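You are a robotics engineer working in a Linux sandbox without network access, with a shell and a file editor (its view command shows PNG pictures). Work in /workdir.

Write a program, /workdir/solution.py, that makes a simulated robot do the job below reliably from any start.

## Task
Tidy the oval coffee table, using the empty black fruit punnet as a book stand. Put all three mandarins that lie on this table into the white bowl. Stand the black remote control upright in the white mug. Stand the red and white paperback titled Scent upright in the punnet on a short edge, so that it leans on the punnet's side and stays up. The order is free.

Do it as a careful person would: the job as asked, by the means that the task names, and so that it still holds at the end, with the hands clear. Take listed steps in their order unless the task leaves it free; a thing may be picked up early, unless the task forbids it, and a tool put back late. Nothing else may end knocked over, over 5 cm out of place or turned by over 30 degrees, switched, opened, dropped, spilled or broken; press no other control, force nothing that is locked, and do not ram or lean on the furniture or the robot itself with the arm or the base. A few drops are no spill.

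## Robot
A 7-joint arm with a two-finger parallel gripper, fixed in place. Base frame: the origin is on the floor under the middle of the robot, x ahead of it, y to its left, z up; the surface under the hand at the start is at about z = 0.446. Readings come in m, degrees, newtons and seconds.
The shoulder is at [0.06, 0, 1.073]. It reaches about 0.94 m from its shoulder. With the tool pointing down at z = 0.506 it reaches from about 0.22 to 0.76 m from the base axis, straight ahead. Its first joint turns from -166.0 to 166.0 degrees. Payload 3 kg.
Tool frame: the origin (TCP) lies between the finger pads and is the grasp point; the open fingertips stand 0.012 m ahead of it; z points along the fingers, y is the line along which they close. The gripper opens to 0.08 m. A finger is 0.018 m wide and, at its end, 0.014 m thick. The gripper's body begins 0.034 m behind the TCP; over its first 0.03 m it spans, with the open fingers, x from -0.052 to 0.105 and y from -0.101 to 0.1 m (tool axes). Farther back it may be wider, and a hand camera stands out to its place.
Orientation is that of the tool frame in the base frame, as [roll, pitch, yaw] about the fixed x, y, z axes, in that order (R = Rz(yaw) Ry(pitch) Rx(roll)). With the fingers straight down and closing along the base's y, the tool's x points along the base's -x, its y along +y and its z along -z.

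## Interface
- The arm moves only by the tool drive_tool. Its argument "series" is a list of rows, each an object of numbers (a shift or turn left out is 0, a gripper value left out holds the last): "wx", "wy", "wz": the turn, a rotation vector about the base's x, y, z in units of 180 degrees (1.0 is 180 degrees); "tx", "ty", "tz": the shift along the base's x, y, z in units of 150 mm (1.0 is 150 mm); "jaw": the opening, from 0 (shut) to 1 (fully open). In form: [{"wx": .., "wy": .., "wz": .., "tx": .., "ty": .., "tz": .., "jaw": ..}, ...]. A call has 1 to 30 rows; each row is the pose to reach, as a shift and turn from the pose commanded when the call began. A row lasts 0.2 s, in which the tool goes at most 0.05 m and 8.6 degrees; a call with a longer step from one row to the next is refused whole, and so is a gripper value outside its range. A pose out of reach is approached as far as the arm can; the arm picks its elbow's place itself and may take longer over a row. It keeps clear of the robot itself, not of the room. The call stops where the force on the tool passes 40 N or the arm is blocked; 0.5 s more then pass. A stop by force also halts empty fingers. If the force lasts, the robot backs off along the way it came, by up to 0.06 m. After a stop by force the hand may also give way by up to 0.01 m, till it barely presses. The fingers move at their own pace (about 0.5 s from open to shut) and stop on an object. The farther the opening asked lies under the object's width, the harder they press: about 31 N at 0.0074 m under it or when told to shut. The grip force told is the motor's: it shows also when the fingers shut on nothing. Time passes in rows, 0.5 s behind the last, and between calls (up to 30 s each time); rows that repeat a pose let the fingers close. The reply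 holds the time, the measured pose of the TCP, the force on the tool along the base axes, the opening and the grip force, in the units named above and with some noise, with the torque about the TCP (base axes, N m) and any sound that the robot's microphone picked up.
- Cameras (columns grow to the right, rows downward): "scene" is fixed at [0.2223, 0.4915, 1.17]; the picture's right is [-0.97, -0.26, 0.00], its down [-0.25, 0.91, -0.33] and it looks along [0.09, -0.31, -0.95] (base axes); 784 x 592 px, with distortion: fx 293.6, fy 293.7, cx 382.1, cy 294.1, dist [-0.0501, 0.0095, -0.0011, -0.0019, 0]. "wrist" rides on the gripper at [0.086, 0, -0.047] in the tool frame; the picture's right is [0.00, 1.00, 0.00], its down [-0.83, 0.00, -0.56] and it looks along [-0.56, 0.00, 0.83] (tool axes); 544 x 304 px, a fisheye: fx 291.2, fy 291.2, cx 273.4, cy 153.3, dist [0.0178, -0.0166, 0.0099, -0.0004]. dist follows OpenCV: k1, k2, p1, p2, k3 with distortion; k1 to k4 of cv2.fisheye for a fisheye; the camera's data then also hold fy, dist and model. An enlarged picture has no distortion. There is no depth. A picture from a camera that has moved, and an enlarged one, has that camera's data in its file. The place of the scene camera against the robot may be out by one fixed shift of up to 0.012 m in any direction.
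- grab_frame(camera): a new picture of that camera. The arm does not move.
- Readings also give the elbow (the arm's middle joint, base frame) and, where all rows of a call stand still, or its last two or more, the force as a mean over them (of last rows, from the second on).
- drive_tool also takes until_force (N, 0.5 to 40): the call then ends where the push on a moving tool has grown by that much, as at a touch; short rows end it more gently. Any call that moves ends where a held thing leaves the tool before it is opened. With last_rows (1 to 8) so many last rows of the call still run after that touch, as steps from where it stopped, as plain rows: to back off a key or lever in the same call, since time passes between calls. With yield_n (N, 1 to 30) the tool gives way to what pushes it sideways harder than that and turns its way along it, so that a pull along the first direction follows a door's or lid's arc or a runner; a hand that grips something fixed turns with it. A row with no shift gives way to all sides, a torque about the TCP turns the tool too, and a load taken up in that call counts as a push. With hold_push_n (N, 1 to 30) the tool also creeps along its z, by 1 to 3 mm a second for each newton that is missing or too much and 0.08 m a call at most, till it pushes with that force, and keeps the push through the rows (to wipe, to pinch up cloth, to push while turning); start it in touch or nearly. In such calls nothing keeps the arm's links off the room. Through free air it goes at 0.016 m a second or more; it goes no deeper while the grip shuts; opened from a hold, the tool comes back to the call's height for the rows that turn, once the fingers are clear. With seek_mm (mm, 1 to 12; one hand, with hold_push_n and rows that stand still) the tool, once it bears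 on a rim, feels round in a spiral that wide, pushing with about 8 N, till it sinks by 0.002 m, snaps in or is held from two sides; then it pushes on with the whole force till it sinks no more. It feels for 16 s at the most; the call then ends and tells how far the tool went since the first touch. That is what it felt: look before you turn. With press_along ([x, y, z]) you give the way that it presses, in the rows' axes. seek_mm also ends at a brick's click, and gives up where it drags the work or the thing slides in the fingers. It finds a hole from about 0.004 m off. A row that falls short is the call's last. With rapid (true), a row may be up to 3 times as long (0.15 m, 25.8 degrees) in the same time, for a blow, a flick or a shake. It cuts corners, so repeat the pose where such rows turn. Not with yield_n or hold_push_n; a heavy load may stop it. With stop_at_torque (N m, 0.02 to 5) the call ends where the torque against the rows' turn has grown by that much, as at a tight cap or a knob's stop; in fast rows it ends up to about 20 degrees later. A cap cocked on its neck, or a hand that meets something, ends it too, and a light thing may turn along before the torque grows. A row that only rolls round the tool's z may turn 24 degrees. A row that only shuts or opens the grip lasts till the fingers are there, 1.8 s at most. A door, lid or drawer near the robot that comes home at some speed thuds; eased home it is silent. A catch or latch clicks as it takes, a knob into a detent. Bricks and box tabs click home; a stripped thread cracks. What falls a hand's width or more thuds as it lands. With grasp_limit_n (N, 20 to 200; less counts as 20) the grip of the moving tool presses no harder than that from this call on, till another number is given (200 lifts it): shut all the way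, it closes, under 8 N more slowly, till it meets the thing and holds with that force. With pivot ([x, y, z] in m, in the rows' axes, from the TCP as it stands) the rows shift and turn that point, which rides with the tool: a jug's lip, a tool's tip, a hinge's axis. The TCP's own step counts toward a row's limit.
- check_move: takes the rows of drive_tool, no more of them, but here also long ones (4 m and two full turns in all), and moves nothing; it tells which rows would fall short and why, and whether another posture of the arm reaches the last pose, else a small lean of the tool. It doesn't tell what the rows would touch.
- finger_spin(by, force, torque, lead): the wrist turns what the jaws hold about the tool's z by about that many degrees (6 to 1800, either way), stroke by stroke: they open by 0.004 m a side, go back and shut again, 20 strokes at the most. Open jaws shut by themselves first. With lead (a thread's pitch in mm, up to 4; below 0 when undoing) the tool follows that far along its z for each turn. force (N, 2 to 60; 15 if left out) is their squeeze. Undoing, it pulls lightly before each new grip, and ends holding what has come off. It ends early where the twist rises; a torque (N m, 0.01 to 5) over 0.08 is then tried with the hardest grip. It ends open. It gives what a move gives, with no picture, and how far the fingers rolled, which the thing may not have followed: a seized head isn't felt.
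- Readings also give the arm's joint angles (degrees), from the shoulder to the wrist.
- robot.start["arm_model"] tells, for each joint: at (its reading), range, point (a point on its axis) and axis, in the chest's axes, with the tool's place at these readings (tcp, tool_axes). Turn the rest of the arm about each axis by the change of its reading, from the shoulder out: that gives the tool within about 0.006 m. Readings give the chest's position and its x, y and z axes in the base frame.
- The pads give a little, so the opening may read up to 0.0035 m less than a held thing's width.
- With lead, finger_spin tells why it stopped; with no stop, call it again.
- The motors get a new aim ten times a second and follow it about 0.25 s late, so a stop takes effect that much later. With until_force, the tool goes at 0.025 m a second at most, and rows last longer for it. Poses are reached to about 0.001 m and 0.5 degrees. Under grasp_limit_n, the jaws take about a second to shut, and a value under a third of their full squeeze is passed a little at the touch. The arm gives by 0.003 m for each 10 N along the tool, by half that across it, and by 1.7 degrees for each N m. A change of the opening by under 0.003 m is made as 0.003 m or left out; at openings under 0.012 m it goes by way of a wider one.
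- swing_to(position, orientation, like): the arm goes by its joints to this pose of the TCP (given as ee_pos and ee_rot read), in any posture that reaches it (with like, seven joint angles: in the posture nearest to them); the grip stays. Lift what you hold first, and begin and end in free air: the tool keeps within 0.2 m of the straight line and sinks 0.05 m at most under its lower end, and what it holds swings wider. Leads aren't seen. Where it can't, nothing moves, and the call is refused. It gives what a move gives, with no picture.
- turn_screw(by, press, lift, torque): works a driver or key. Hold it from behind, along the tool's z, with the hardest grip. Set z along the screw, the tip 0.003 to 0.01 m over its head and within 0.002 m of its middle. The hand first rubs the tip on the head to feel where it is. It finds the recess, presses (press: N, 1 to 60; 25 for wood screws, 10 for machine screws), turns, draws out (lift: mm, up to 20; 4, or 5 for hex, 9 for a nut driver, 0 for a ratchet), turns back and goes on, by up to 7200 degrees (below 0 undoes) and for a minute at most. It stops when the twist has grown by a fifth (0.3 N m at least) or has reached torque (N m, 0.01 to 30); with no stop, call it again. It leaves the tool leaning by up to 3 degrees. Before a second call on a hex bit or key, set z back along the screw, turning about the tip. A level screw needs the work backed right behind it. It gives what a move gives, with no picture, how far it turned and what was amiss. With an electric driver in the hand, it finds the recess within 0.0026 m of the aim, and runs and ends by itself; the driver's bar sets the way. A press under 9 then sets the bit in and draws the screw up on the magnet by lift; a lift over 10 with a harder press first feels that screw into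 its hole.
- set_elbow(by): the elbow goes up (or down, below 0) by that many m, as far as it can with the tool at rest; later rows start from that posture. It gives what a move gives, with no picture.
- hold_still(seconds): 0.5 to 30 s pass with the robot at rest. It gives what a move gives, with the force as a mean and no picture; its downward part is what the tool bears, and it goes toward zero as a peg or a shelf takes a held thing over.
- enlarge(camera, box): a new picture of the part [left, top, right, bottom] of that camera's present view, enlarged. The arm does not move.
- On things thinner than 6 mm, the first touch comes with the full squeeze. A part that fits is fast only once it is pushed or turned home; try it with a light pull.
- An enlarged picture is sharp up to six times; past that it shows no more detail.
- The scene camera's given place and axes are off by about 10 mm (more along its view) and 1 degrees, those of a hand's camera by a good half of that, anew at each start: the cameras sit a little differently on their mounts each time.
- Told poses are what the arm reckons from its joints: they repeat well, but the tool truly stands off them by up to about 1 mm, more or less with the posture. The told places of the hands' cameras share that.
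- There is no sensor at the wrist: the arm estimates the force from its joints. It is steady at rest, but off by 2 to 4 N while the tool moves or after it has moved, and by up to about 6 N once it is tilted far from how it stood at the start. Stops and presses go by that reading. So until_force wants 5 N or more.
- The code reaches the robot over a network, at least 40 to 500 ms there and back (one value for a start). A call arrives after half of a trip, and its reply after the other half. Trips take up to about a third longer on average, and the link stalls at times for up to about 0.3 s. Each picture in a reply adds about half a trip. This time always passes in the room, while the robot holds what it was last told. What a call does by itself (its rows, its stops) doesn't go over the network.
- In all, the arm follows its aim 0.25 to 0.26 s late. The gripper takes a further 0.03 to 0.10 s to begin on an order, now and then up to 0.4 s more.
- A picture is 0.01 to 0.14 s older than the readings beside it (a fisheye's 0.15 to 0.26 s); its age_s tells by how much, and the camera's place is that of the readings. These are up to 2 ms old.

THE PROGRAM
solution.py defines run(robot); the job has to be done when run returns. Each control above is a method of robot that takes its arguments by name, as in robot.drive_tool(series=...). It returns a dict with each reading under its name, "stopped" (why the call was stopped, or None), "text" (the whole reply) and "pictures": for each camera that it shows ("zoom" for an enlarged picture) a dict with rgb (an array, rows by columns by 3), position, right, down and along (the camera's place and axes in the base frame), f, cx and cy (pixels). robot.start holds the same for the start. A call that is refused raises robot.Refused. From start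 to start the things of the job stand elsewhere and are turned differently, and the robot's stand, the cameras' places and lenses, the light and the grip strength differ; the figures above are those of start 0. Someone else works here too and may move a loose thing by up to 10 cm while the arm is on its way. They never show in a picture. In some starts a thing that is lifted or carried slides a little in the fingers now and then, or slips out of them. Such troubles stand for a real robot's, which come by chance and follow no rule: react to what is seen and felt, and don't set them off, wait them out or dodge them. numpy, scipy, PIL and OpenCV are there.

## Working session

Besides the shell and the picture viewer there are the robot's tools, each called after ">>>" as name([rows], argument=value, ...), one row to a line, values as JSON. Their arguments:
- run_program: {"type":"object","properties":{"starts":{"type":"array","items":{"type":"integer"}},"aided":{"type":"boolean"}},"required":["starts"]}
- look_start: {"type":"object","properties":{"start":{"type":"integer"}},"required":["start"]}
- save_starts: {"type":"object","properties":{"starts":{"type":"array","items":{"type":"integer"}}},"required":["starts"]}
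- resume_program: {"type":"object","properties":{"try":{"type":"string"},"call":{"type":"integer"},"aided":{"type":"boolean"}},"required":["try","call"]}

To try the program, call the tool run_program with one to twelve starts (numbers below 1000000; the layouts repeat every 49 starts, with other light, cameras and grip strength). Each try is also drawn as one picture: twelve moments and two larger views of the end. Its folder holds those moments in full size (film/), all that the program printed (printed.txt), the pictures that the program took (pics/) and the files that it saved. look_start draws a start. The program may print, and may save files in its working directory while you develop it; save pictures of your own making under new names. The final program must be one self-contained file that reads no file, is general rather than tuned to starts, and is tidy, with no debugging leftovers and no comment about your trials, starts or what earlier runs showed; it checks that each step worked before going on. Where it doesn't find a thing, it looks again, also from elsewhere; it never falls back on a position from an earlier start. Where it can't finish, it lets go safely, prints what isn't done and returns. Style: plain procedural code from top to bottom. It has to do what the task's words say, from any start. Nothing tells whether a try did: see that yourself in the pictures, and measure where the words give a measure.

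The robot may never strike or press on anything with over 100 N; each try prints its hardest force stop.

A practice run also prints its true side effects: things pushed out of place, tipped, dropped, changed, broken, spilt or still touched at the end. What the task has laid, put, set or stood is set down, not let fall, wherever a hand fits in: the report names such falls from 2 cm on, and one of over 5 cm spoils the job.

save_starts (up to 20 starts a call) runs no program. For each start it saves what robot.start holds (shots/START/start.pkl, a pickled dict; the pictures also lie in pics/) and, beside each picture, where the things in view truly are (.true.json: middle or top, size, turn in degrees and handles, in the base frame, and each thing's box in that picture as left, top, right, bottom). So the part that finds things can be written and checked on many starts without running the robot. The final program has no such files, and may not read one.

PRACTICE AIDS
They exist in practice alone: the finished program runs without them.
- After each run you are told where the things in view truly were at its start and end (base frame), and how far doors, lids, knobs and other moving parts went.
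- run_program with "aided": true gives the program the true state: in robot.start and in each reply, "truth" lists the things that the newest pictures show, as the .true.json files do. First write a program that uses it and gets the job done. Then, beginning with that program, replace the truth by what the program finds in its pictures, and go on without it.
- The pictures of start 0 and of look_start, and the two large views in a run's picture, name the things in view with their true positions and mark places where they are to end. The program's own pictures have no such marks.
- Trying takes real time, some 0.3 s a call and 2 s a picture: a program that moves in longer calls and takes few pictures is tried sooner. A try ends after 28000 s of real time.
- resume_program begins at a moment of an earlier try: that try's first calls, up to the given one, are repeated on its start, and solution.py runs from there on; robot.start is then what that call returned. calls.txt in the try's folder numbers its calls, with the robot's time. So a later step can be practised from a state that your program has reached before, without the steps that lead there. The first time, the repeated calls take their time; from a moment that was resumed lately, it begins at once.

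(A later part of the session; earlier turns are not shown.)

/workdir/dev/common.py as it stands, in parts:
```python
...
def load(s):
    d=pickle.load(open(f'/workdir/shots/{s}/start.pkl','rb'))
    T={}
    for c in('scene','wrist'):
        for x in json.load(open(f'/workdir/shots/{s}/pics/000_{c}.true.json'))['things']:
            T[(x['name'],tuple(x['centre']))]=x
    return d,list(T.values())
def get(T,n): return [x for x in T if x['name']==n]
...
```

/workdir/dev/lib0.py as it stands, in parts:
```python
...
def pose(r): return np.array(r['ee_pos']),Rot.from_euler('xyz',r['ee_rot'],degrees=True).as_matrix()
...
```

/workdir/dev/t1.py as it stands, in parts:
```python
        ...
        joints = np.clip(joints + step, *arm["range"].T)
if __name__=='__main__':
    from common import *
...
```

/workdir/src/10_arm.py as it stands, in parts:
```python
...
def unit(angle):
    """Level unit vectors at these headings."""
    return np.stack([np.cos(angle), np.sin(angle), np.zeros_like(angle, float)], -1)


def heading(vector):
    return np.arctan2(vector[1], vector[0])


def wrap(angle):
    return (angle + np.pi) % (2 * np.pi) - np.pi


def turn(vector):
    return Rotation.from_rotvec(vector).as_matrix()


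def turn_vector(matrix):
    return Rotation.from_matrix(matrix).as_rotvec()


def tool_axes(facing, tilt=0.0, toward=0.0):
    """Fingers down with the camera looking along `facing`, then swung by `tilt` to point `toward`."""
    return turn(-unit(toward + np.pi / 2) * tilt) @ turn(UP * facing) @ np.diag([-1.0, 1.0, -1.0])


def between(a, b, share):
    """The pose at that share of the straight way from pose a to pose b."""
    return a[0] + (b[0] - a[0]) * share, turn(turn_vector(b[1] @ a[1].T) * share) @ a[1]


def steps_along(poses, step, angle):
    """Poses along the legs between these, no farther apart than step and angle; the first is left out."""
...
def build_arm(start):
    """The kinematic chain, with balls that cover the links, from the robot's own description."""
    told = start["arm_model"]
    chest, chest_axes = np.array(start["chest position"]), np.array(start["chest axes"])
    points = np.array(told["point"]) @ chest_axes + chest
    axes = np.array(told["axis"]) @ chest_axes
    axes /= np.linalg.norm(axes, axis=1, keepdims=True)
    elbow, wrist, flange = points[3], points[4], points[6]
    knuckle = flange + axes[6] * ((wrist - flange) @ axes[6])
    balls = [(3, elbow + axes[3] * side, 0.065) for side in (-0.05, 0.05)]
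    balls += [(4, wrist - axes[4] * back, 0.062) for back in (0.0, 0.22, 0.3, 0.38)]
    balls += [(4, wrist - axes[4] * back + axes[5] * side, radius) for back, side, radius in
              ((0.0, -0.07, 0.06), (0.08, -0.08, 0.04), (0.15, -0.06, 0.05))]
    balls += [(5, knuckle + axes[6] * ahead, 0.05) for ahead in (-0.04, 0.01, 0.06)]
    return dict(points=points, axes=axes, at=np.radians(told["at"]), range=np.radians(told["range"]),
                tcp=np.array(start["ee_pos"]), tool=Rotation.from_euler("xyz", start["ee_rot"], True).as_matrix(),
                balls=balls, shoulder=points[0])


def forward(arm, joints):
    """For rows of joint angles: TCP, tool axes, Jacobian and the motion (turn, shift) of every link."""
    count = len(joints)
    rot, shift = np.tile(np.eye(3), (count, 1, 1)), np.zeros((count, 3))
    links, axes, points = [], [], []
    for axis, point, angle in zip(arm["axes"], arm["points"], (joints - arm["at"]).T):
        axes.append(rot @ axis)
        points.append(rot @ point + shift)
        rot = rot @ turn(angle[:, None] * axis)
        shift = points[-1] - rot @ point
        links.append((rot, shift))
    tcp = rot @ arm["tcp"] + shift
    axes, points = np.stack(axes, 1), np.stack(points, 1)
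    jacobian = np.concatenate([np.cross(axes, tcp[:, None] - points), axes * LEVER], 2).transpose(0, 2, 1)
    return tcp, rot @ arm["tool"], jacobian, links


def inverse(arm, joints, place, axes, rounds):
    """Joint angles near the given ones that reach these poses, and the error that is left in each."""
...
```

View /workdir/runs/005_start0/film.png

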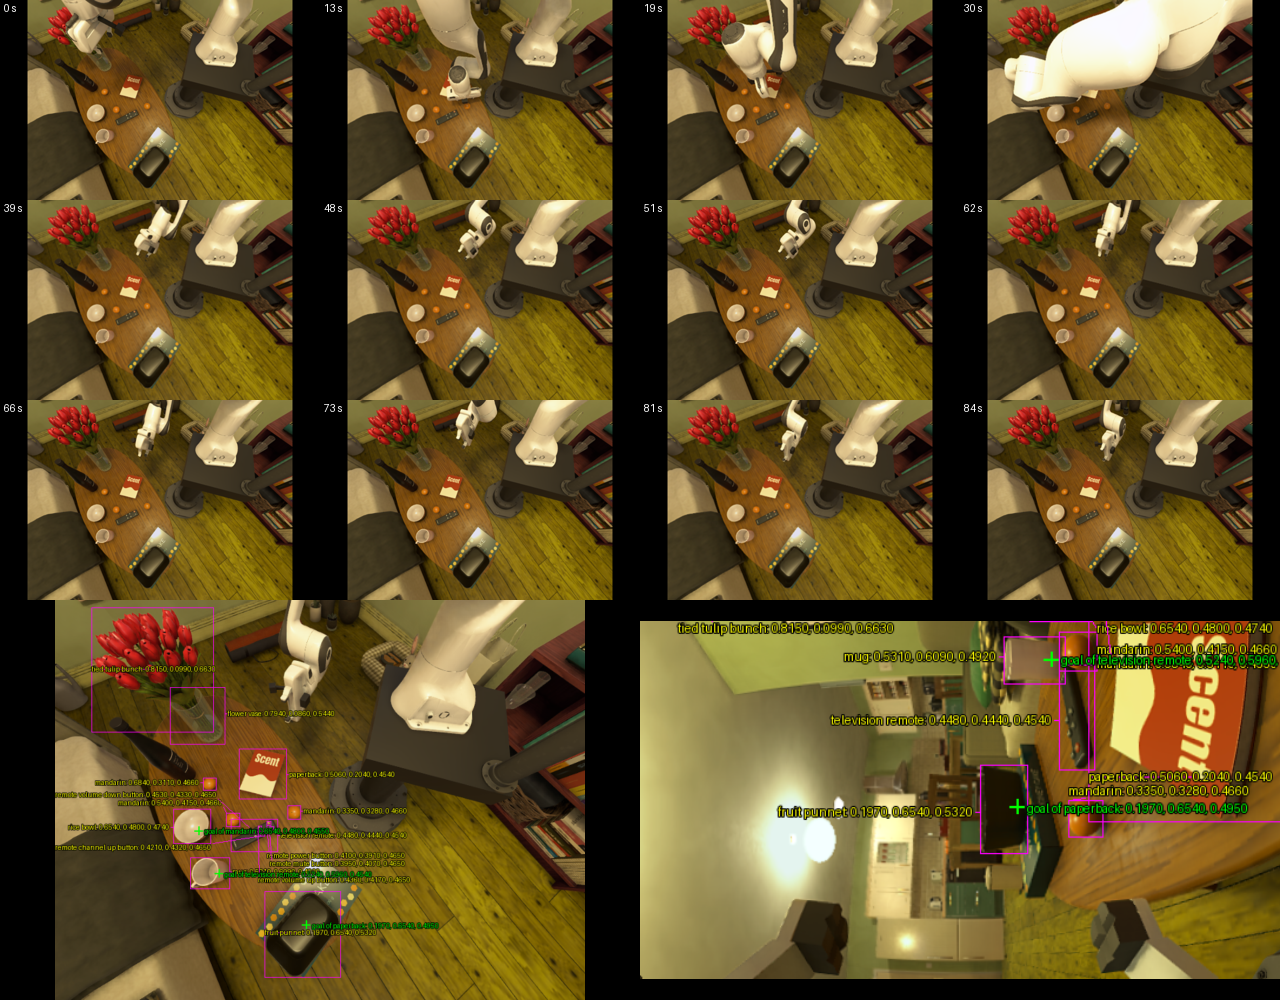

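```bash
cd /workdir; cat > src/20_plan.py <<'E'


# ---------------------------------------------------------------- clearance and planning

def block(place, low, high, radius=0.0, half=(0.0, 0.0), yaw=0.0):
    """An upright obstacle: a rectangle with these half sides, grown by the radius, between two heights."""
    return place[0], place[1], yaw, half[0], half[1], radius, low, high


STAND = [block((-0.022, 0.04), 0.69, 0.745, half=(0.19, 0.178)), block((0, 0), 0.0, 0.7, half=(0.085, 0.085)),
         block((-0.17, 0.165), 0.74, 2.0, 0.03), block((0.04, 0), 0.74, 1.15, 0.1)]
HAND = np.array([(x, y, z, 0.02) for x, z in ((0, -0.054), (-0.012, -0.078), (0.012, -0.078))
                 for y in np.linspace(-0.083, 0.083, 7)]
                + [(x, y, -0.042, 0.008) for x in (-0.014, 0.014) for y in np.linspace(-0.092, 0.092, 9)]
                + [(0.09, 0, -0.058, 0.025), (0.06, 0, -0.085, 0.015), (-0.04, 0, -0.066, 0.013),
                   (-0.06, 0, -0.125, 0.045), (0, 0, -0.125, 0.046)])
NOTHING = np.zeros((0, 4))


def hand_balls(opening, load=NOTHING):
    """Balls (x, y, z, radius in the tool frame) that cover the hand, its fingers and what they hold."""
    fingers = [(0, side * (opening / 2 + out), z, radius) for side in (-1, 1)
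               for out, z, radius in ((0.006, 0.004, 0.009), (0.009, -0.012, 0.011), (0.014, -0.027, 0.013))]
    return np.vstack([HAND, fingers, load])


def beyond_edge(table, points):
    """How far these points lie outside the table's outline, seen from above."""
    local = (points[..., :2] - table["place"][:2]) @ turn(UP * table["yaw"])[:2, :2] / table["half"]
    size = np.linalg.norm(local, axis=-1)
    return (size - 1) * size / np.maximum(np.linalg.norm(local / table["half"], axis=-1), 1e-9)


def gaps(points, radii, blocks, table=None):
    """The least gap between each row of balls and the blocks and table."""
    pairs = [(beyond_edge(table, points), points[..., 2] - table["place"][2])] if table else []
    for x, y, yaw, half_x, half_y, radius, low, high in blocks:
        over = np.abs((points[..., :2] - (x, y)) @ turn(UP * yaw)[:2, :2]) - (half_x, half_y)
        level = np.hypot(*np.moveaxis(np.maximum(over, 0), -1, 0)) + np.minimum(over.max(-1), 0) - radius
        pairs.append((level, np.maximum(low - points[..., 2], points[..., 2] - high)))
    least = np.ones(points.shape[:-2])
    for level, height in pairs:
        gap = np.hypot(np.maximum(level, 0), np.maximum(height, 0)) + np.minimum(np.maximum(level, height), 0)
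        least = np.minimum(least, (gap - radii).min(-1))
    return least


def carried(place, axes, balls):
    return place[..., None, :] + balls[:, :3] @ np.swapaxes(axes, -1, -2)


def arm_gap(arm, joints, blocks, table):
    """The least gap between the arm's links and the room, the stand or the hand."""
    tcp, tool, _, links = forward(arm, joints)
    points = np.stack([links[link][0] @ place + links[link][1] for link, place, _ in arm["balls"]], 1)
    radii = np.array([radius for _, _, radius in arm["balls"]])
    forearm = np.array([link == 4 for link, _, _ in arm["balls"]])
    hand = carried(tcp, tool, HAND[[0, 6, 14, 20, -5, -2]])
    folded = np.linalg.norm(hand[:, :, None] - points[:, None, forearm], axis=-1) - radii[forearm]
    return np.minimum(np.minimum(gaps(points, radii, blocks + STAND, table), folded.min((1, 2))),
                      gaps(carried(tcp, tool, HAND), HAND[:, 3], STAND))


def joint_slack(arm, joints):
    """How far the tightest joint is from its limit; the stretched elbow counts as a limit."""
    slack = np.minimum(joints - arm["range"][:, 0], arm["range"][:, 1] - joints).min(-1)
    return np.minimum(slack, joints[..., 3] - STRAIGHT_ELBOW)


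def postures(arm, place, axes, seeds):
    """Postures for each pose, one for each seed and way round of the last joint: joints, error, pose number."""
    owner = np.repeat(np.arange(len(place)), len(seeds))
    joints = np.tile(np.radians(seeds), (len(place), 1))
    place, axes = place[owner], axes[owner]
    joints[:, 0] += np.arctan2(*(place - 0.15 * axes[:, :, 2] - arm["shoulder"]).T[[1, 0]])
    loose = dict(arm, range=np.vstack([arm["range"][:6], (-9, 9)]))
    middle, half = arm["range"].mean(1), np.ptp(arm["range"], axis=1) / 2
    joints[:, 6] += turn_vector(forward(arm, joints)[1].transpose(0, 2, 1) @ axes)[:, 2]
    for _ in range(5):
        joints = inverse(loose, joints, place, axes, 3)[0]
        joints[:, 6] = middle[6] + wrap(joints[:, 6] - middle[6])
        tight = np.maximum(np.abs(joints - middle) - half + 0.4, 0)
        joints = joints - np.sign(joints - middle) * tight * 0.8
    return inverse(arm, joints, place, axes, 8) + (owner,)


def choose(job, options, balls, blocks, tightest=0.004, table=True, seeds=SEEDS):
    """The best of several straight-legged ways for the tool, each given as (cost, poses, note).

    The ways have equally many poses. The result holds the note, the poses and the posture at each
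    pose; it is None if no way is in reach and clear."""
    if not options:
        return None
    cost = np.array([option[0] for option in options], float)
    place = np.array([[pose[0] for pose in option[1]] for option in options])
    axes = np.array([[pose[1] for pose in option[1]] for option in options])
    gap = gaps(carried(place, axes, balls), balls[:, 3], blocks).min(1)
    if table:
        gap = np.minimum(gap, gaps(carried(place, axes, HAND), HAND[:, 3], [], job["table"]).min(1))
    cost += 60 * np.maximum(0.025 - gap, 0)
    order = [i for i in np.argsort(cost) if gap[i] > tightest]
    best = None
    for first in range(0, len(order), 150):
        some = np.array(order[first:first + 150])
        if best and best["cost"] < cost[some[0]] + 0.5:
            break
        joints, error, owner = postures(job["arm"], place[some, 0], axes[some, 0], seeds)
        owner, track = some[owner], joints[:, None]
        slack, room = np.full(len(owner), 9.0), np.full(len(owner), 9.0)
        for k in range(place.shape[1]):
            if k and len(owner):
                joints, error = inverse(job["arm"], track[:, -1], place[owner, k], axes[owner, k], 4)
                error += np.abs(joints - track[:, -1]).max(1) > 0.9
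                track = np.concatenate([track, joints[:, None]], 1)
            if len(owner):
                slack = np.minimum(slack, joint_slack(job["arm"], joints))
                room = np.minimum(room, arm_gap(job["arm"], joints, blocks, job["table"]))
                keep = (error < 0.001) & (slack > LEAST_SLACK) & (room > LEAST_ROOM)
                owner, track, slack, room = owner[keep], track[keep], slack[keep], room[keep]
        if len(owner):
            total = (cost[owner] + 4 * np.maximum(0.25 - slack, 0) + 25 * np.maximum(0.06 - room, 0)
                     + 0.12 * np.linalg.norm(track[:, 0] - job["joints"], axis=1))
            i = np.argmin(total)
            if not best or total[i] < best["cost"]:
                best = dict(cost=total[i], poses=options[owner[i]][1], note=options[owner[i]][2], joints=track[i],
                            slack=slack[i], room=room[i], gap=gap[owner[i]])
    return best
E
cat > src/00_head.py <<'E'
import cv2
import numpy as np
from scipy.spatial.transform import Rotation

UP = np.array([0.0, 0.0, 1.0])
LEVER = 0.3                 # m, weighs a turn against a shift
STRAIGHT_ELBOW = np.radians(30)
LEAST_SLACK = np.radians(4)
LEAST_ROOM = 0.015
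SEEDS = np.array([(0, 55, 0, 110, 0, 15, 0)] + [np.array(seed) * (side, 1, side, 1, side, 1, 1) for side in (-1, 1) for seed in
                  ((-15, 60, 20, 110, 80, 40, 0), (15, 60, -20, 110, 80, 40, 0), (-20, 70, 25, 110, 140, 40, 0))], float)
E
cat > dev/tw.py <<'E'
# world from truth
def truth_world(T):
    g=lambda n:[x for x in T if x['name']==n]
    p=g('fruit punnet')[0]; a=np.radians(p['yaw']+116-45); c=np.array(p['centre']); z=c[2]-0.086
    f=lambda u,v: np.array([c[0],c[1],z])+unit(a)*u+unit(a+np.pi/2)*v
    W=dict(table=dict(place=f(0.49,0.045),yaw=a,half=np.array([0.595,0.29])))
    B={}
    B['punnet']=[block(c,z,z+0.13,0.02,(0.073,0.043),np.radians(p['yaw']))]
    B['cake']=[block(f(0.021,-0.031),z,z+0.042,0,(0.148,0.093),np.radians(p['yaw']+4))]
    B['bottle']=[block(f(0.68,0.175),z,z+0.24,0.04),block(f(0.68,0.175),z,z+0.318,0.02)]
    B['vase']=[block(f(0.82,0.02),z,z+0.2,0.056),block(f(0.83,0.045),z+0.2,z+0.43,0.16)]
    for i,m in enumerate(g('mandarin')): B['m%d'%i]=[block(m['centre'],z,z+0.044,0.024)]
    for m in g('rice bowl'): B['bowl']=[block(m['centre'],z,z+0.056,0.06)]
    for m in g('mug'):
        y=np.radians(m['yaw']); cc=np.array(m['centre'])-unit(y)*0.0155
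        B['mug']=[block(cc,z,z+0.092,0.038),block(cc+unit(y)*0.05,z,z+0.08,0.008,(0.015,0),y)]
    for m in g('television remote'): B['remote']=[block(m['centre'],z,z+0.019,0,(0.022,0.083),np.radians(m['yaw']))]
    for m in g('paperback'): B['book']=[block(m['centre'],z,z+0.016,0,(0.094,0.064),np.radians(m['yaw']))]
    W['B']=B; return W
def blk(W,*skip): return [b for k,v in W['B'].items() if k not in skip for b in v]
E
cat src/00_head.py src/10_arm.py src/20_plan.py dev/tw.py - > dev/t1.py <<'E'
from common import *
import time
np.set_printoptions(precision=2,suppress=True,linewidth=170)
def edge(table,t):
    R=turn(UP*table['yaw']); h=table['half']
    n=R@np.array([np.cos(t)/h[0],np.sin(t)/h[1],0])
    return table['place']+R@np.array([np.cos(t)*h[0],np.sin(t)*h[1],0]),n/np.linalg.norm(n)
def fmt(b): return 'NONE' if b is None else f"{np.array(b['note'])} c{b['cost']:.1f} s{np.degrees(b['slack']):.0f} r{b['room']*1000:.0f} g{b['gap']*1000:.0f} q{np.degrees(b['joints'][-1]).round().astype(int)}"
if __name__=='__main__':
  for s in range(0,49,3):
    d,T=load(s); W=truth_world(T); job=dict(arm=build_arm(d),table=W['table'],joints=np.radians(d['joint angles']))
    tb=W['table']; print(s,'robot in table',((-tb['place'])@turn(UP*tb['yaw']))[:2],'book',((np.array(get(T,'paperback')[0]['centre'])-tb['place'])@turn(UP*tb['yaw']))[:2])
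    for a in (0,20,40):
        opts=[]; t0=time.time()
        for t in np.radians(np.arange(-130,-49,5)):
            e,n=edge(tb,t)
            for skew in (-40,-20,0,20,40):
                az=heading(-n)+np.radians(skew)
                for side in(-1,1):
                    R=turn(UP*(az-heading(-n)))@tool_axes(heading(-n)+side*np.pi/2,np.radians(90-a),heading(-n))
                    p=e+n*0.02+UP*0.008
                    opts.append((abs(skew)/40,[(p-R[:,2]*0.05,R),(p,R),(p+UP*0.06,R)],(((e-tb['place'])@turn(UP*tb['yaw']))[0],skew,side)))
        b=choose(job,opts,hand_balls(0.06),blk(W,'book','m0','m1','m2','remote'))
        print('    ',a,fmt(b),f'{time.time()-t0:.1f}s')
E
cd dev; python3 t1.py
```

```text
0 robot in table [-0.17 -0.65] book [ 0.05 -0.14]
     0 NONE 0.1s
     20 [0.15 0.   1.  ] c0.6 s10 r67 g55 q[-28  78   5 111 105  67  79] 0.2s
     40 [0.2 0.  1. ] c0.3 s17 r61 g55 q[-17  71   3 109 109  47  89] 0.1s
3 robot in table [-0.14 -0.53] book [ 0.04 -0.12]
     0 NONE 0.1s
     20 [0.25 0.   1.  ] c0.7 s9 r61 g55 q[-48  79   1 103  83  69  88] 0.1s
     40 [0.25 0.   1.  ] c0.3 s18 r62 g54 q[-37  71  -1 111  95  51  88] 0.1s
6 robot in table [ 0.17 -0.57] book [ 0.05 -0.09]
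     0 NONE 0.1s
     20 [-0.2  0.   1. ] c0.6 s9 r60 g55 q[ 77  79  -2 102 -86  68  91] 0.1s
     40 [-0.25  0.    1.  ] c0.2 s14 r67 g54 q[ 82  74 -15 102 -75  37  80] 0.1s
9 robot in table [-0.17 -0.67] book [ 0.11 -0.16]
     0 NONE 0.1s
     20 [ 0.15  0.   -1.  ] c0.5 s12 r68 g55 q[-72  77   5 107 102  66 -95] 0.1s
     40 [ 0.2  0.  -1. ] c0.3 s15 r67 g55 q[-81  74  20 103  90  31 -86] 0.2s
12 robot in table [-0.25 -0.58] book [ 0.13 -0.15]
     0 NONE 0.1s
     20 [0.1 0.  1. ] c0.6 s11 r60 g55 q[-47  77   4 111  95  67  81] 0.1s
     40 [0.1 0.  1. ] c0.3 s19 r67 g55 q[-36  69   3 117 108  49  81] 0.1s
15 robot in table [ 0.18 -0.5 ] book [ 0.1  -0.18]
     0 NONE 0.1s
     20 [-0.15  0.   -1.  ] c0.6 s10 r67 g55 q[ 83  78  -1 109 -82  68 -82] 0.1s
     40 [-0.2  0.  -1. ] c0.3 s18 r67 g55 q[ 70  71   2 110 -91  52 -88] 0.1s
18 robot in table [-0.31 -0.5 ] book [ 0.09 -0.14]
     0 NONE 0.1s
     20 [0.1 0.  1. ] c0.7 s9 r62 g55 q[-49  79   1 104  83  69  87] 0.1s
     40 [0.1 0.  1. ] c0.3 s17 r63 g55 q[-38  71   0 112  96  51  86] 0.1s
21 robot in table [-0.15 -0.66] book [-0.02 -0.18]
     0 NONE 0.1s
     20 [0.15 0.   1.  ] c0.5 s12 r67 g55 q[-24  76   6 115 108  68  77] 0.1s
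     40 [0.2 0.  1. ] c0.3 s20 r63 g55 q[-13  69   3 112 113  48  87] 0.2s
24 robot in table [-0.13 -0.6 ] book [ 0.07 -0.18]
     0 NONE 0.1s
     20 [0.2 0.  1. ] c0.5 s12 r65 g55 q[-38  77   4 112  97  67  81] 0.1s
     40 [ 0.3  0.  -1. ] c0.3 s15 r67 g54 q[-43  74  16 103  79  35 -81] 0.1s
27 robot in table [ 0.13 -0.54] book [ 0.11 -0.16]
     0 NONE 0.1s
     20 [0.38 0.   1.  ] c0.6 s12 r67 g54 q[-81  77   1 112  86  68  81] 0.1s
     40 [-0.3  0.   1. ] c0.3 s15 r67 g54 q[ 85  74 -13 101 -69  40  77] 0.1s
30 robot in table [ 0.15 -0.55] book [ 0.01 -0.21]
     0 NONE 0.1s
     20 [-0.2  0.   1. ] c0.6 s10 r58 g55 q[ 79  78  -2 105 -85  68  93] 0.1s
     40 [-0.25  0.    1.  ] c0.2 s14 r67 g54 q[ 89  75 -19 106 -70  33  82] 0.1s
33 robot in table [ 0.2 -0.5] book [ 0.07 -0.08]
     0 NONE 0.1s
     20 [-0.1  0.  -1. ] c0.6 s12 r59 g55 q[ 95  76  -1 114 -83  68 -79] 0.1s
     40 [-0.25  0.    1.  ] c0.3 s15 r67 g54 q[ 95  74 -12  99 -64  42  75] 0.1s
36 robot in table [-0.08 -0.59] book [ 0.03 -0.14]
     0 NONE 0.1s
     20 [0.25 0.   1.  ] c0.5 s12 r66 g55 q[-35  76   3 111  94  67  82] 0.1s
     40 [0.3 0.  1. ] c0.3 s16 r61 g54 q[-43  72  19 110  85  32  90] 0.1s
39 robot in table [-0.12 -0.65] book [ 0.11 -0.19]
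     0 NONE 0.1s
     20 [0.15 0.   1.  ] c0.6 s11 r65 g55 q[-82  78   5 112 104  67  78] 0.1s
     40 [0.2 0.  1. ] c0.4 s18 r62 g55 q[-71  70   3 111 109  48  88] 0.1s
42 robot in table [-0.1  -0.65] book [ 0.09 -0.17]
     0 NONE 0.1s
     20 [0.2 0.  1. ] c0.6 s11 r64 g55 q[-81  77   5 108  99  66  84] 0.1s
     40 [0.2 0.  1. ] c0.4 s20 r64 g55 q[-69  69   3 113 111  48  86] 0.1s
45 robot in table [-0.03 -0.61] book [ 0.04 -0.21]
     0 NONE 0.1s
     20 [0.3 0.  1. ] c0.7 s10 r65 g55 q[-39  78   3 107  94  67  84] 0.1s
     40 [-0.34  0.    1.  ] c0.3 s16 r64 g37 q[ 97  72   0 104 -96  50  85] 0.1s
48 robot in table [-0.11 -0.6 ] book [ 0.09 -0.14]
     0 NONE 0.1s
     20 [0.2 0.  1. ] c0.6 s12 r58 g55 q[-36  76   4 113  98  67  79] 0.1s
     40 [0.25 0.   1.  ] c0.4 s20 r62 g54 q[-24  69   2 113 104  49  88] 0.1s
```

```bash
cd /workdir; cat src/00_head.py src/10_arm.py src/20_plan.py dev/tw.py - > dev/t2.py <<'E'
from common import *
from t1 import fmt
import time
for s in range(0,49):
    d,T=load(s); W=truth_world(T); job=dict(arm=build_arm(d),table=W['table'],joints=np.radians(d['joint angles']))
    z=W['table']['place'][2]
    r=get(T,'television remote')[0]; c=np.array(r['centre']); out=[]
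    for end in (1,-1):
        u=np.radians(r['yaw'])+end*np.pi/2; opts=[]
        for a in (45,50,55,60):
            R=tool_axes(u+np.pi,np.radians(90-a),u); p=c-unit(u)*0.05; p[2]=z+0.016
            opts.append(((a-45)/15,[(p+UP*0.07,R),(p,R)],(a,)))
        b=choose(job,opts,hand_balls(0.07),blk(W,'remote','m0','m1','m2'))
        out.append('NONE' if b is None else f"a{b['note'][0]} c{b['cost']:.1f} s{np.degrees(b['slack']):.0f} g{b['gap']*1000:.0f}")
    m=np.array([*W['B']['mug'][0][:2],z]); 
    for a in (45,60):
        opts=[]
        for h in np.radians(np.arange(0,360,15)):
            R=tool_axes(h,np.radians(a),h); p=m+UP*0.145
            opts.append((0,[(p+UP*0.12,R),(p,R),(p-R[:,2]*0.06,R)],(np.degrees(wrap(h-heading(m))),)))
        b=choose(job,opts,hand_balls(0.07),blk(W,'remote','m0','m1','m2'))
        out.append('NONE' if b is None else f"h{b['note'][0]:.0f} c{b['cost']:.1f} s{np.degrees(b['slack']):.0f} g{b['gap']*1000:.0f}")
    m=np.array([*W['B']['bowl'][0][:2],z]); opts=[]
    for tilt in (0,10,20,30,40):
        for f in np.radians(np.arange(0,360,30)):
            R=tool_axes(heading(m)+f,np.radians(tilt),heading(m)); p=m+UP*0.05
            opts.append((tilt/20,[(p+UP*0.08,R),(p,R)],(tilt,np.degrees(f))))
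    b=choose(job,opts,hand_balls(0.05),blk(W,'bowl','m0','m1','m2'))
    out.append('NONE' if b is None else f"bowl t{b['note'][0]:.0f} f{b['note'][1]:.0f} s{np.degrees(b['slack']):.0f} g{b['gap']*1000:.0f}")
    pn=get(T,'fruit punnet')[0]; m=np.array(pn['centre']); opts=[]; y=np.radians(pn['yaw'])+np.pi
    for tilt in (0,10,20,30):
        for f in (0,np.pi):
          for side in(-1,1):
            R=tool_axes(y+f,np.radians(tilt),y); p=np.array([*m[:2],z+0.225])+side*unit(y+np.pi/2)*0.02
            L=turn(-unit(y)*side*np.radians(18))
            opts.append((tilt/10,[(p+UP*0.11,R),(p,R),(p-UP*0.176+L@UP*0.176,L@R)],(tilt,np.degrees(f),side)))
    b=choose(job,opts,hand_balls(0.05),blk(W,'punnet','m0','m1','m2'))
    out.append('NONE' if b is None else f"pun t{b['note'][0]:.0f} f{b['note'][1]:.0f} {b['note'][2]} s{np.degrees(b['slack']):.0f}")
    print(s,' | '.join(out))
E
cd dev; python3 t2.py
```

```text
0 NONE | a60 c1.9 s8 g30 | h56 c0.8 s12 g41 | h41 c1.1 s15 g32 | NONE | pun t0 f0 -1 s34
1 a60 c1.7 s18 g21 | a50 c0.9 s12 g23 | h-13 c0.7 s7 g41 | h62 c1.2 s15 g23 | NONE | pun t0 f0 -1 s32
2 a50 c0.6 s17 g28 | NONE | h7 c0.8 s6 g41 | h37 c1.3 s11 g32 | NONE | pun t0 f0 -1 s27
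3 NONE | NONE | h-29 c0.6 s9 g41 | h76 c1.1 s16 g32 | bowl t0 f300 s26 g29 | pun t0 f0 1 s41
4 NONE | NONE | h66 c0.7 s17 g32 | h36 c1.2 s21 g32 | NONE | pun t0 f0 -1 s31
5 NONE | NONE | h-14 c0.7 s8 g41 | h61 c1.2 s13 g32 | NONE | pun t0 f0 1 s33
6 NONE | NONE | h-11 c0.8 s6 g28 | h34 c1.2 s14 g32 | NONE | pun t10 f0 -1 s19
7 NONE | a50 c0.6 s16 g28 | h1 c0.8 s7 g41 | h31 c1.4 s12 g32 | NONE | pun t0 f0 -1 s37
8 a50 c0.5 s19 g28 | a60 c2.6 s23 g7 | h63 c0.5 s11 g41 | h48 c1.3 s24 g23 | bowl t10 f330 s7 g25 | pun t0 f0 -1 s36
9 NONE | NONE | h67 c0.5 s11 g41 | h67 c0.8 s14 g32 | NONE | pun t0 f0 -1 s37
10 a60 c3.2 s10 g7 | a55 c1.0 s18 g23 | h50 c0.7 s15 g41 | h20 c1.5 s17 g25 | bowl t0 f300 s13 g32 | pun t10 f0 -1 s22
11 a50 c2.0 s8 g9 | NONE | h41 c1.1 s8 g41 | h41 c1.6 s8 g25 | NONE | pun t0 f0 -1 s35
12 a50 c0.6 s15 g28 | NONE | h69 c0.5 s12 g41 | h69 c1.0 s16 g32 | NONE | pun t0 f0 -1 s43
13 a50 c0.6 s17 g28 | NONE | h4 c0.9 s5 g41 | h34 c1.4 s13 g32 | NONE | pun t0 f0 -1 s35
14 NONE | NONE | h72 c0.5 s12 g41 | h72 c1.0 s16 g32 | bowl t10 f330 s5 g29 | pun t0 f0 -1 s43
15 a50 c0.7 s16 g28 | NONE | h68 c0.6 s14 g41 | h23 c1.2 s17 g32 | bowl t0 f30 s9 g57 | pun t0 f0 -1 s22
16 a50 c1.2 s6 g28 | a60 c1.7 s18 g19 | h-18 c0.6 s9 g41 | h57 c1.1 s15 g32 | NONE | pun t0 f0 -1 s37
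17 NONE | NONE | h66 c0.4 s13 g41 | h66 c1.0 s18 g32 | bowl t10 f330 s8 g59 | pun t0 f0 -1 s35
18 a50 c0.6 s19 g28 | a60 c1.5 s18 g24 | h75 c0.5 s13 g41 | h75 c1.0 s16 g32 | NONE | pun t0 f0 -1 s33
19 a50 c0.7 s13 g27 | NONE | h57 c0.7 s15 g41 | h57 c1.1 s13 g32 | NONE | pun t0 f0 -1 s34
20 NONE | NONE | h60 c0.8 s13 g31 | h30 c1.3 s18 g32 | NONE | pun t0 f0 -1 s35
21 NONE | a50 c0.7 s13 g28 | NONE | NONE | NONE | pun t0 f0 -1 s34
22 NONE | NONE | h68 c0.4 s15 g41 | h83 c1.0 s17 g30 | NONE | pun t0 f0 -1 s36
23 a50 c1.4 s23 g13 | a50 c0.9 s9 g28 | h-22 c0.7 s8 g41 | h53 c1.1 s19 g32 | NONE | pun t0 f0 -1 s42
24 NONE | NONE | h66 c0.3 s16 g36 | h51 c1.3 s35 g29 | bowl t10 f0 s7 g47 | pun t0 f0 -1 s38
25 a50 c0.8 s11 g28 | a60 c1.8 s20 g16 | h74 c0.5 s16 g41 | h74 c1.1 s21 g32 | NONE | pun t0 f0 -1 s40
26 a50 c0.5 s17 g28 | a60 c3.0 s21 g10 | h69 c0.5 s13 g41 | h84 c1.0 s16 g32 | bowl t0 f300 s7 g52 | pun t0 f0 -1 s44
27 a50 c0.5 s17 g28 | a45 c0.3 s20 g28 | h-26 c0.6 s9 g41 | h64 c1.0 s15 g32 | bowl t10 f330 s5 g69 | pun t0 f0 -1 s27
28 NONE | NONE | h70 c0.4 s11 g41 | h70 c0.8 s14 g32 | NONE | pun t0 f0 -1 s40
29 a60 c1.9 s14 g15 | NONE | h70 c0.5 s12 g41 | h55 c1.0 s17 g31 | NONE | pun t0 f0 -1 s39
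30 NONE | a45 c0.3 s16 g28 | h-40 c0.5 s10 g41 | h95 c1.1 s18 g32 | NONE | pun t0 f0 -1 s21
31 a60 c2.5 s15 g16 | NONE | h66 c0.4 s15 g41 | h96 c1.0 s18 g28 | bowl t0 f300 s9 g37 | pun t0 f0 -1 s43
32 NONE | a50 c0.7 s14 g28 | h65 c0.7 s9 g41 | h65 c1.1 s16 g25 | NONE | pun t0 f0 -1 s40
33 a55 c1.8 s16 g10 | a50 c0.6 s22 g28 | h60 c0.6 s16 g41 | h30 c1.2 s21 g28 | bowl t0 f30 s5 g43 | pun t10 f0 -1 s22
34 a45 c1.4 s7 g16 | NONE | h-14 c0.8 s7 g41 | h61 c1.1 s14 g25 | NONE | pun t0 f0 -1 s38
35 a50 c2.0 s15 g8 | a50 c0.9 s10 g28 | h64 c0.7 s9 g41 | h64 c1.0 s15 g32 | NONE | pun t0 f0 -1 s44
36 NONE | NONE | h62 c0.3 s14 g41 | h92 c1.0 s19 g32 | bowl t10 f240 s5 g25 | pun t0 f0 -1 s37
37 a50 c0.6 s24 g23 | a45 c0.7 s20 g17 | h66 c0.4 s16 g41 | h81 c1.0 s19 g32 | bowl t0 f300 s14 g25 | pun t0 f0 -1 s44
38 NONE | a60 c2.1 s5 g37 | h-9 c0.7 s7 g41 | h36 c1.1 s14 g32 | NONE | pun t0 f0 -1 s36
39 a50 c0.6 s17 g28 | NONE | h53 c0.6 s14 g41 | h38 c1.1 s17 g32 | NONE | pun t0 f0 -1 s40
40 a55 c1.4 s7 g34 | a60 c2.1 s18 g12 | h59 c0.8 s13 g41 | h44 c1.2 s15 g32 | NONE | pun t0 f0 -1 s40
41 a60 c1.6 s16 g18 | a45 c0.3 s17 g28 | h74 c0.6 s12 g41 | h74 c1.0 s14 g32 | bowl t0 f330 s10 g79 | pun t0 f0 -1 s29
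42 NONE | NONE | h55 c0.7 s13 g39 | h40 c1.1 s15 g32 | NONE | pun t0 f0 -1 s41
43 NONE | a60 c1.7 s10 g29 | h-9 c0.7 s8 g41 | h51 c1.2 s13 g32 | NONE | pun t0 f0 -1 s35
44 a60 c2.3 s16 g7 | a50 c0.7 s12 g28 | h2 c0.8 s6 g41 | h32 c1.4 s11 g26 | NONE | pun t0 f0 -1 s35
45 NONE | a45 c0.9 s16 g16 | h54 c0.9 s14 g41 | h39 c1.2 s15 g32 | NONE | pun t0 f0 -1 s33
46 NONE | a55 c0.9 s19 g29 | h66 c0.5 s14 g41 | h96 c1.1 s15 g32 | NONE | pun t0 f0 -1 s35
47 a60 c1.9 s5 g32 | NONE | h74 c0.6 s12 g41 | h74 c0.9 s15 g32 | NONE | pun t0 f0 -1 s39
48 a60 c2.5 s7 g16 | a50 c1.7 s17 g10 | h53 c0.7 s15 g41 | h53 c1.1 s15 g32 | NONE | pun t0 f0 -1 s37
```

```bash
cd /workdir/dev; python3 - <<'E'
from common import *
S=np.array([0.06,0,1.073]); out=[]
for s in range(60):
    d,T=load(s)
    f=lambda n,dz=0:[round(float(np.linalg.norm(np.array(x['centre'])+[0,0,dz]-S)),3) for x in get(T,n)]
    out.append(f"{s:2d} b{f('rice bowl',0.022)[0]:.3f} m{max(f('mandarin')):.3f} r{f('television remote')[0]:.3f} u{f('mug',0.1)[0]:.3f}")
for i in range(0,60,4): print(' | '.join(out[i:i+4]))
for s in (0,49,1,50,2,51):
    d,T=load(s); print(s,[(x['name'][:4],x['centre'][:2]) for x in T if x['name'] in('rice bowl','fruit punnet','paperback')])
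E
```

```text
 0 b0.957 m0.924 r0.855 u0.908 |  1 b0.940 m0.921 r0.816 u0.882 |  2 b0.924 m0.875 r0.810 u0.913 |  3 b0.768 m0.945 r0.740 u0.819
 4 b0.986 m0.975 r0.848 u0.862 |  5 b0.947 m0.824 r0.741 u0.887 |  6 b0.932 m0.851 r0.864 u0.889 |  7 b0.940 m0.903 r0.791 u0.914
 8 b0.906 m0.930 r0.745 u0.830 |  9 b0.987 m0.902 r0.782 u0.837 | 10 b0.870 m0.940 r0.810 u0.892 | 11 b0.935 m0.853 r0.762 u0.914
12 b0.945 m0.892 r0.791 u0.840 | 13 b0.974 m0.915 r0.807 u0.905 | 14 b0.896 m0.919 r0.783 u0.814 | 15 b0.885 m0.873 r0.866 u0.877
16 b0.955 m0.865 r0.823 u0.886 | 17 b0.903 m0.939 r0.776 u0.813 | 18 b0.946 m0.855 r0.747 u0.807 | 19 b0.979 m0.907 r0.830 u0.870
20 b0.943 m0.854 r0.875 u0.883 | 21 b0.938 m0.906 r0.857 u0.929 | 22 b0.927 m0.851 r0.753 u0.799 | 23 b0.942 m0.867 r0.772 u0.867
24 b0.906 m0.976 r0.805 u0.749 | 25 b0.968 m0.884 r0.787 u0.794 | 26 b0.890 m0.978 r0.698 u0.812 | 27 b0.910 m0.955 r0.731 u0.857
28 b0.984 m0.886 r0.757 u0.853 | 29 b0.922 m0.885 r0.775 u0.859 | 30 b0.921 m0.854 r0.799 u0.781 | 31 b0.886 m0.891 r0.766 u0.790
32 b0.976 m0.909 r0.817 u0.852 | 33 b0.892 m0.910 r0.779 u0.883 | 34 b0.949 m0.835 r0.820 u0.873 | 35 b0.943 m0.859 r0.826 u0.850
36 b0.907 m0.837 r0.749 u0.772 | 37 b0.853 m0.836 r0.695 u0.804 | 38 b0.975 m0.915 r0.815 u0.916 | 39 b0.950 m0.896 r0.817 u0.882
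40 b0.974 m0.895 r0.824 u0.900 | 41 b0.882 m0.892 r0.766 u0.821 | 42 b0.986 m0.799 r0.916 u0.892 | 43 b0.977 m0.799 r0.870 u0.909
44 b0.967 m0.895 r0.790 u0.905 | 45 b0.948 m0.867 r0.830 u0.897 | 46 b0.967 m0.862 r0.785 u0.783 | 47 b0.978 m0.953 r0.884 u0.828
48 b0.949 m0.871 r0.798 u0.891 | 49 b0.957 m0.924 r0.855 u0.908 | 50 b0.940 m0.921 r0.816 u0.882 | 51 b0.924 m0.875 r0.810 u0.913
52 b0.768 m0.945 r0.740 u0.819 | 53 b0.986 m0.975 r0.848 u0.862 | 54 b0.947 m0.824 r0.741 u0.887 | 55 b0.932 m0.851 r0.864 u0.889
56 b0.940 m0.903 r0.791 u0.914 | 57 b0.906 m0.930 r0.745 u0.830 | 58 b0.987 m0.902 r0.782 u0.837 | 59 b0.870 m0.940 r0.810 u0.892
0 [('rice', [0.654, 0.48]), ('pape', [0.506, 0.204]), ('frui', [0.197, 0.654])]
49 [('rice', [0.654, 0.48]), ('pape', [0.506, 0.204]), ('frui', [0.197, 0.654])]
1 [('rice', [0.536, 0.579]), ('pape', [0.298, 0.272]), ('frui', [0.09, 0.723])]
50 [('rice', [0.536, 0.579]), ('pape', [0.298, 0.272]), ('frui', [0.09, 0.723])]
2 [('rice', [0.784, 0.057]), ('pape', [0.479, -0.041]), ('frui', [0.564, 0.564])]
51 [('rice', [0.784, 0.057]), ('pape', [0.479, -0.041]), ('frui', [0.564, 0.564])]
```

```bash
cd /workdir; cat > src/30_move.py <<'E'


# ---------------------------------------------------------------- moving

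def note_reply(job, reply):
    job["reply"] = reply
    job["joints"] = np.radians(reply["joint angles"])
    job["pose"] = np.array(reply["ee_pos"]), Rotation.from_euler("xyz", reply["ee_rot"], True).as_matrix()
    job["opening"] = reply["opening"]
    return reply


def drive(job, poses, speed=0.15, **options):
    """Move the tool straight through these poses (place, axes and maybe an opening). False if it was stopped."""
    steps = steps_along([job["pose"]] + list(poses), speed * 0.2, min(np.radians(8), speed))
    for first in range(0, len(steps), 30):
        rows = []
        for step in steps[first:first + 30]:
            shift = (step[0] - job["pose"][0]) / 0.15
            swing = turn_vector(step[1] @ job["pose"][1].T) / np.pi
            rows.append(dict(zip(("tx", "ty", "tz", "wx", "wy", "wz", "jaw"),
                                 map(float, [*shift, *swing, *np.clip(np.array(step[2:]) / WIDEST, 0, 1)]))))
        if note_reply(job, job["robot"].drive_tool(series=rows, **options))["stopped"]:
            return False
    return True


def shifted(job, by):
    return job["pose"][0] + by, job["pose"][1]


def set_jaws(job, opening, force=None):
    limit = dict(grasp_limit_n=force) if force else {}
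    row = dict(jaw=float(np.clip(opening / WIDEST, 0, 1)))
    note_reply(job, job["robot"].drive_tool(series=[row, row], **limit))


def posture_gap(job, joints, balls, blocks):
    tcp, tool = forward(job["arm"], joints)[:2]
    hand = gaps(carried(tcp, tool, balls), balls[:, 3], blocks + STAND, job["table"])
    return np.minimum(hand, arm_gap(job["arm"], joints, blocks, job["table"]) + 0.01), tcp


def find_way(job, goal, balls, blocks):
    """Postures that lead from the present one to the goal, with a gap all along the straight swings between."""
    arm, ends = job["arm"], np.array([job["joints"], goal])
    end_gap, end_place = posture_gap(job, ends, balls, blocks)
    chance = np.random.default_rng(len(blocks))
    raised = nodes = np.vstack([ends, ends.mean(0)])
    for _ in range(6):
        tcp, tool = forward(arm, raised)[:2]
        inward = (arm["shoulder"] - tcp) * np.maximum(np.linalg.norm(arm["shoulder"] - tcp, axis=1) - 0.75, 0)[:, None]
        raised = inverse(arm, raised, tcp + UP * 0.06 + 0.3 * inward, tool, 5)[0]
        nodes = np.vstack([nodes, raised])
    mixed = nodes[chance.integers(len(nodes), size=(2, 90))]
    mixed = mixed[0] + chance.random((90, 7)) * (mixed[1] - mixed[0]) + chance.normal(0, 0.2, (90, 7))
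    nodes = np.vstack([nodes, mixed])
    gap, place = posture_gap(job, nodes, balls, blocks)
    keep = (np.arange(len(nodes)) < 2) | (gap > 0.02) & (joint_slack(arm, nodes) > 0)
    nodes, place = nodes[keep], place[keep]
    length = np.linalg.norm((nodes[:, None] - nodes) * (1, 1, 1, 1, 0.5, 0.5, 0.3), axis=2)
    length += 3 * np.linalg.norm(place[:, None] - place, axis=2) + 0.1
    passed = set()
    for _ in range(400):
        before = dijkstra(length, indices=0, return_predecessors=True)[1]
        if before[1] < 0:
            return None
        way = [1]
        while way[0]:
            way.insert(0, before[way[0]])
        for a, b in zip(way, way[1:]):
            if (a, b) not in passed:
                count = int(np.abs(nodes[a] - nodes[b]).max() / 0.04) + 3
                gap, tcp = posture_gap(job, np.linspace(nodes[a], nodes[b], count), balls, blocks)
                allowed = end_gap - 0.004 + 0.12 * np.linalg.norm(tcp[:, None] - end_place, axis=2)
                if (gap < np.minimum(allowed.min(1), TRAVEL_GAP)).any():
                    length[a, b] = length[b, a] = 0
                    break
                passed.add((a, b))
        else:
            return nodes[way]
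    return None


def travel(job, goal, blocks, load=NOTHING):
    """Swing the arm through free air to this posture. False if there is no way or it was stopped."""
    balls = hand_balls(job["opening"], load)
    for _ in range(3):
        way = find_way(job, goal, balls, blocks)
        if way is None:
            return False
        stops = [joints for a, b in zip(way, way[1:])
                 for joints in np.linspace(a, b, int(np.abs(b - a).max() / LONGEST_SWING) + 2)[1:]]
        for joints, place, axes in zip(stops, *forward(job["arm"], np.array(stops))[:2]):
            try:
                reply = job["robot"].swing_to(position=place.tolist(), like=np.degrees(joints).tolist(),
                                              orientation=Rotation.from_matrix(axes).as_euler("xyz", True).tolist())
            except job["robot"].Refused as refusal:
                print("A swing was refused:", refusal)
                return False
            if note_reply(job, reply)["stopped"]:
                return False
            if np.abs(job["joints"] - joints).max() > 0.3:
                break
        else:
            return True
    return False
E
python3 - <<'E'
s=open('/workdir/src/00_head.py').read()
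s=s.replace("from scipy.spatial","from scipy.sparse.csgraph import dijkstra\nfrom scipy.spatial").replace("STRAIGHT_ELBOW = np.radians(30)","STRAIGHT_ELBOW = np.radians(24)\nWIDEST = 0.08\nTRAVEL_GAP = 0.035\nLONGEST_SWING = 1.0")
open('/workdir/src/00_head.py','w').write(s)
s=open('/workdir/src/20_plan.py').read()
s=s.replace("return inverse(arm, joints, place, axes, 8) + (owner,)","return inverse(arm, joints, place, axes, 25) + (owner,)")
s=s.replace("place[owner, k], axes[owner, k], 4)","place[owner, k], axes[owner, k], 10)")
open('/workdir/src/20_plan.py','w').write(s)
E
cat > dev/aid.py <<'E'
np.set_printoptions(precision=3,suppress=True,linewidth=170)
def brief(job,tag=''):
    r=job['reply']; print(tag,'t',r['time'],r['ee_pos'],'F',r['ft_force'],'M',r['moment'],'o',r['opening'],r['gripper_force'],'q',[round(x) for x in r['joint angles']],r['stopped'])
def begin(robot):
    job=dict(robot=robot,arm=build_arm(robot.start) if 'arm_model' in robot.start else None,T=[])
    note_reply(job,robot.start); merge(job,robot.start['truth']); return job
def merge(job,T):
    names={x['name'] for x in T}
    job['T']=[x for x in job['T'] if x['name'] not in names]+[x for x in T if 'button' not in x['name']]
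    job['W']=truth_world(job['T']); job['table']=job.get('table') or job['W']['table']; job['z']=job['table']['place'][2]
def snap(job,cam='scene',show=(),box=None):
    r=job['robot'].grab_frame(camera=cam) if box is None else job['robot'].enlarge(camera=cam,box=box)
    merge(job,r['truth'])
    for x in r['truth']:
        if x['name'] in show: print('   true',x['name'],x['centre'],'yaw',x['yaw'],'tilt',x['tilt'],x['foot_top_z'])
    return r
def zoom_on(job,P,half=50,show=()):
    p=job['robot'].start['pictures']['scene']; q=np.array(P)-p['position']; 
    u=p['cx']+p['f']*(q@p['right'])/(q@p['along']); v=p['cy']+p['f']*(q@p['down'])/(q@p['along'])
    u=min(max(u,half*1.33),784-half*1.33); v=min(max(v,half),592-half)
    return snap(job,'scene',show,[int(u-half*1.33),int(v-half),int(u+half*1.33),int(v+half)])
def G(job,n): return [x for x in job['T'] if x['name']==n]
def fmt(b): return 'NONE' if b is None else f"{b['note']} c{b['cost']:.1f} s{np.degrees(b['slack']):.0f} r{b['room']*1000:.0f} g{b['gap']*1000:.0f} q{np.degrees(b['joints'][0]).round().astype(int)}"
def edge(table,t):
    R=turn(UP*table['yaw']); h=table['half']
    n=R@np.array([np.cos(t)/h[0],np.sin(t)/h[1],0])
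    return table['place']+R@np.array([np.cos(t)*h[0],np.sin(t)*h[1],0]),n/np.linalg.norm(n)
E
cat > dev/mk.sh <<'E'
#!/bin/bash
cd /workdir; cat src/00_head.py src/10_arm.py src/20_plan.py src/30_move.py dev/tw.py dev/aid.py $1 > solution.py
E
chmod +x dev/mk.sh
cat > dev/e1.py <<'E'
def run(robot):
    job=begin(robot); z=job['z']; S=job['arm']['shoulder']
    ms=sorted([np.array(m['centre']) for m in G(job,'mandarin')],key=lambda c:np.linalg.norm(c-S))
    for n,c in enumerate(ms):
        W=job['W']; me=min((k for k in W['B'] if k[1:].isdigit()),key=lambda k:np.hypot(*(np.array(W['B'][k][0][:2])-c[:2])))
        out=heading(c-S); opts=[]
        for tilt in (0,10,20,30,40):
            for f in np.radians(np.arange(0,360,20)):
                R=tool_axes(out+f,np.radians(tilt),out); p=c+UP*0.003
                opts.append((tilt/30,[(p-R[:,2]*0.08,R),(p,R),(p+UP*0.08,R)],(tilt,round(np.degrees(f)))))
        b=choose(job,opts,hand_balls(0.07),blk(W,me)); print('pick',fmt(b))
        set_jaws(job,0.07); print(travel(job,b['joints'][0],blk(W))); brief(job)
        drive(job,b['poses'][1:2],0.08); set_jaws(job,0,20); brief(job,'shut'); drive(job,b['poses'][2:]); brief(job,'up')
        snap(job,'wrist',('mandarin',))
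        bowl=np.array(G(job,'rice bowl')[0]['centre']); bowl[2]=z; out=heading(bowl-S); opts=[]
        off,h=[(0.0,0.036),(0.026,0.06),(0.026,0.072)][n]
        for tilt in (0,10,20,30,40):
            for f in np.radians(np.arange(0,360,20)):
                R=tool_axes(out+f,np.radians(tilt),out); p=bowl+UP*(h+0.003)-unit(out)*off
                opts.append((tilt/30+abs(np.sin(f)),[(p+UP*0.08,R),(p,R),(p-R[:,2]*0.08,R)],(tilt,round(np.degrees(f)))))
        b=choose(job,opts,hand_balls(0.055),blk(W,me,'bowl','m0','m1','m2')); print('place',fmt(b))
        print(travel(job,b['joints'][0],blk(W,me),np.array([[0,0,0.003,0.025]]))); brief(job)
        drive(job,b['poses'][1:2],0.05); brief(job,'down'); zoom_on(job,bowl,40,('mandarin','rice bowl'))
        set_jaws(job,job['opening']+0.008); drive(job,b['poses'][2:],0.08)
        snap(job,'wrist'); zoom_on(job,bowl,40,('mandarin','rice bowl'))
E
dev/mk.sh dev/e1.py
```

```text
(no output)
```

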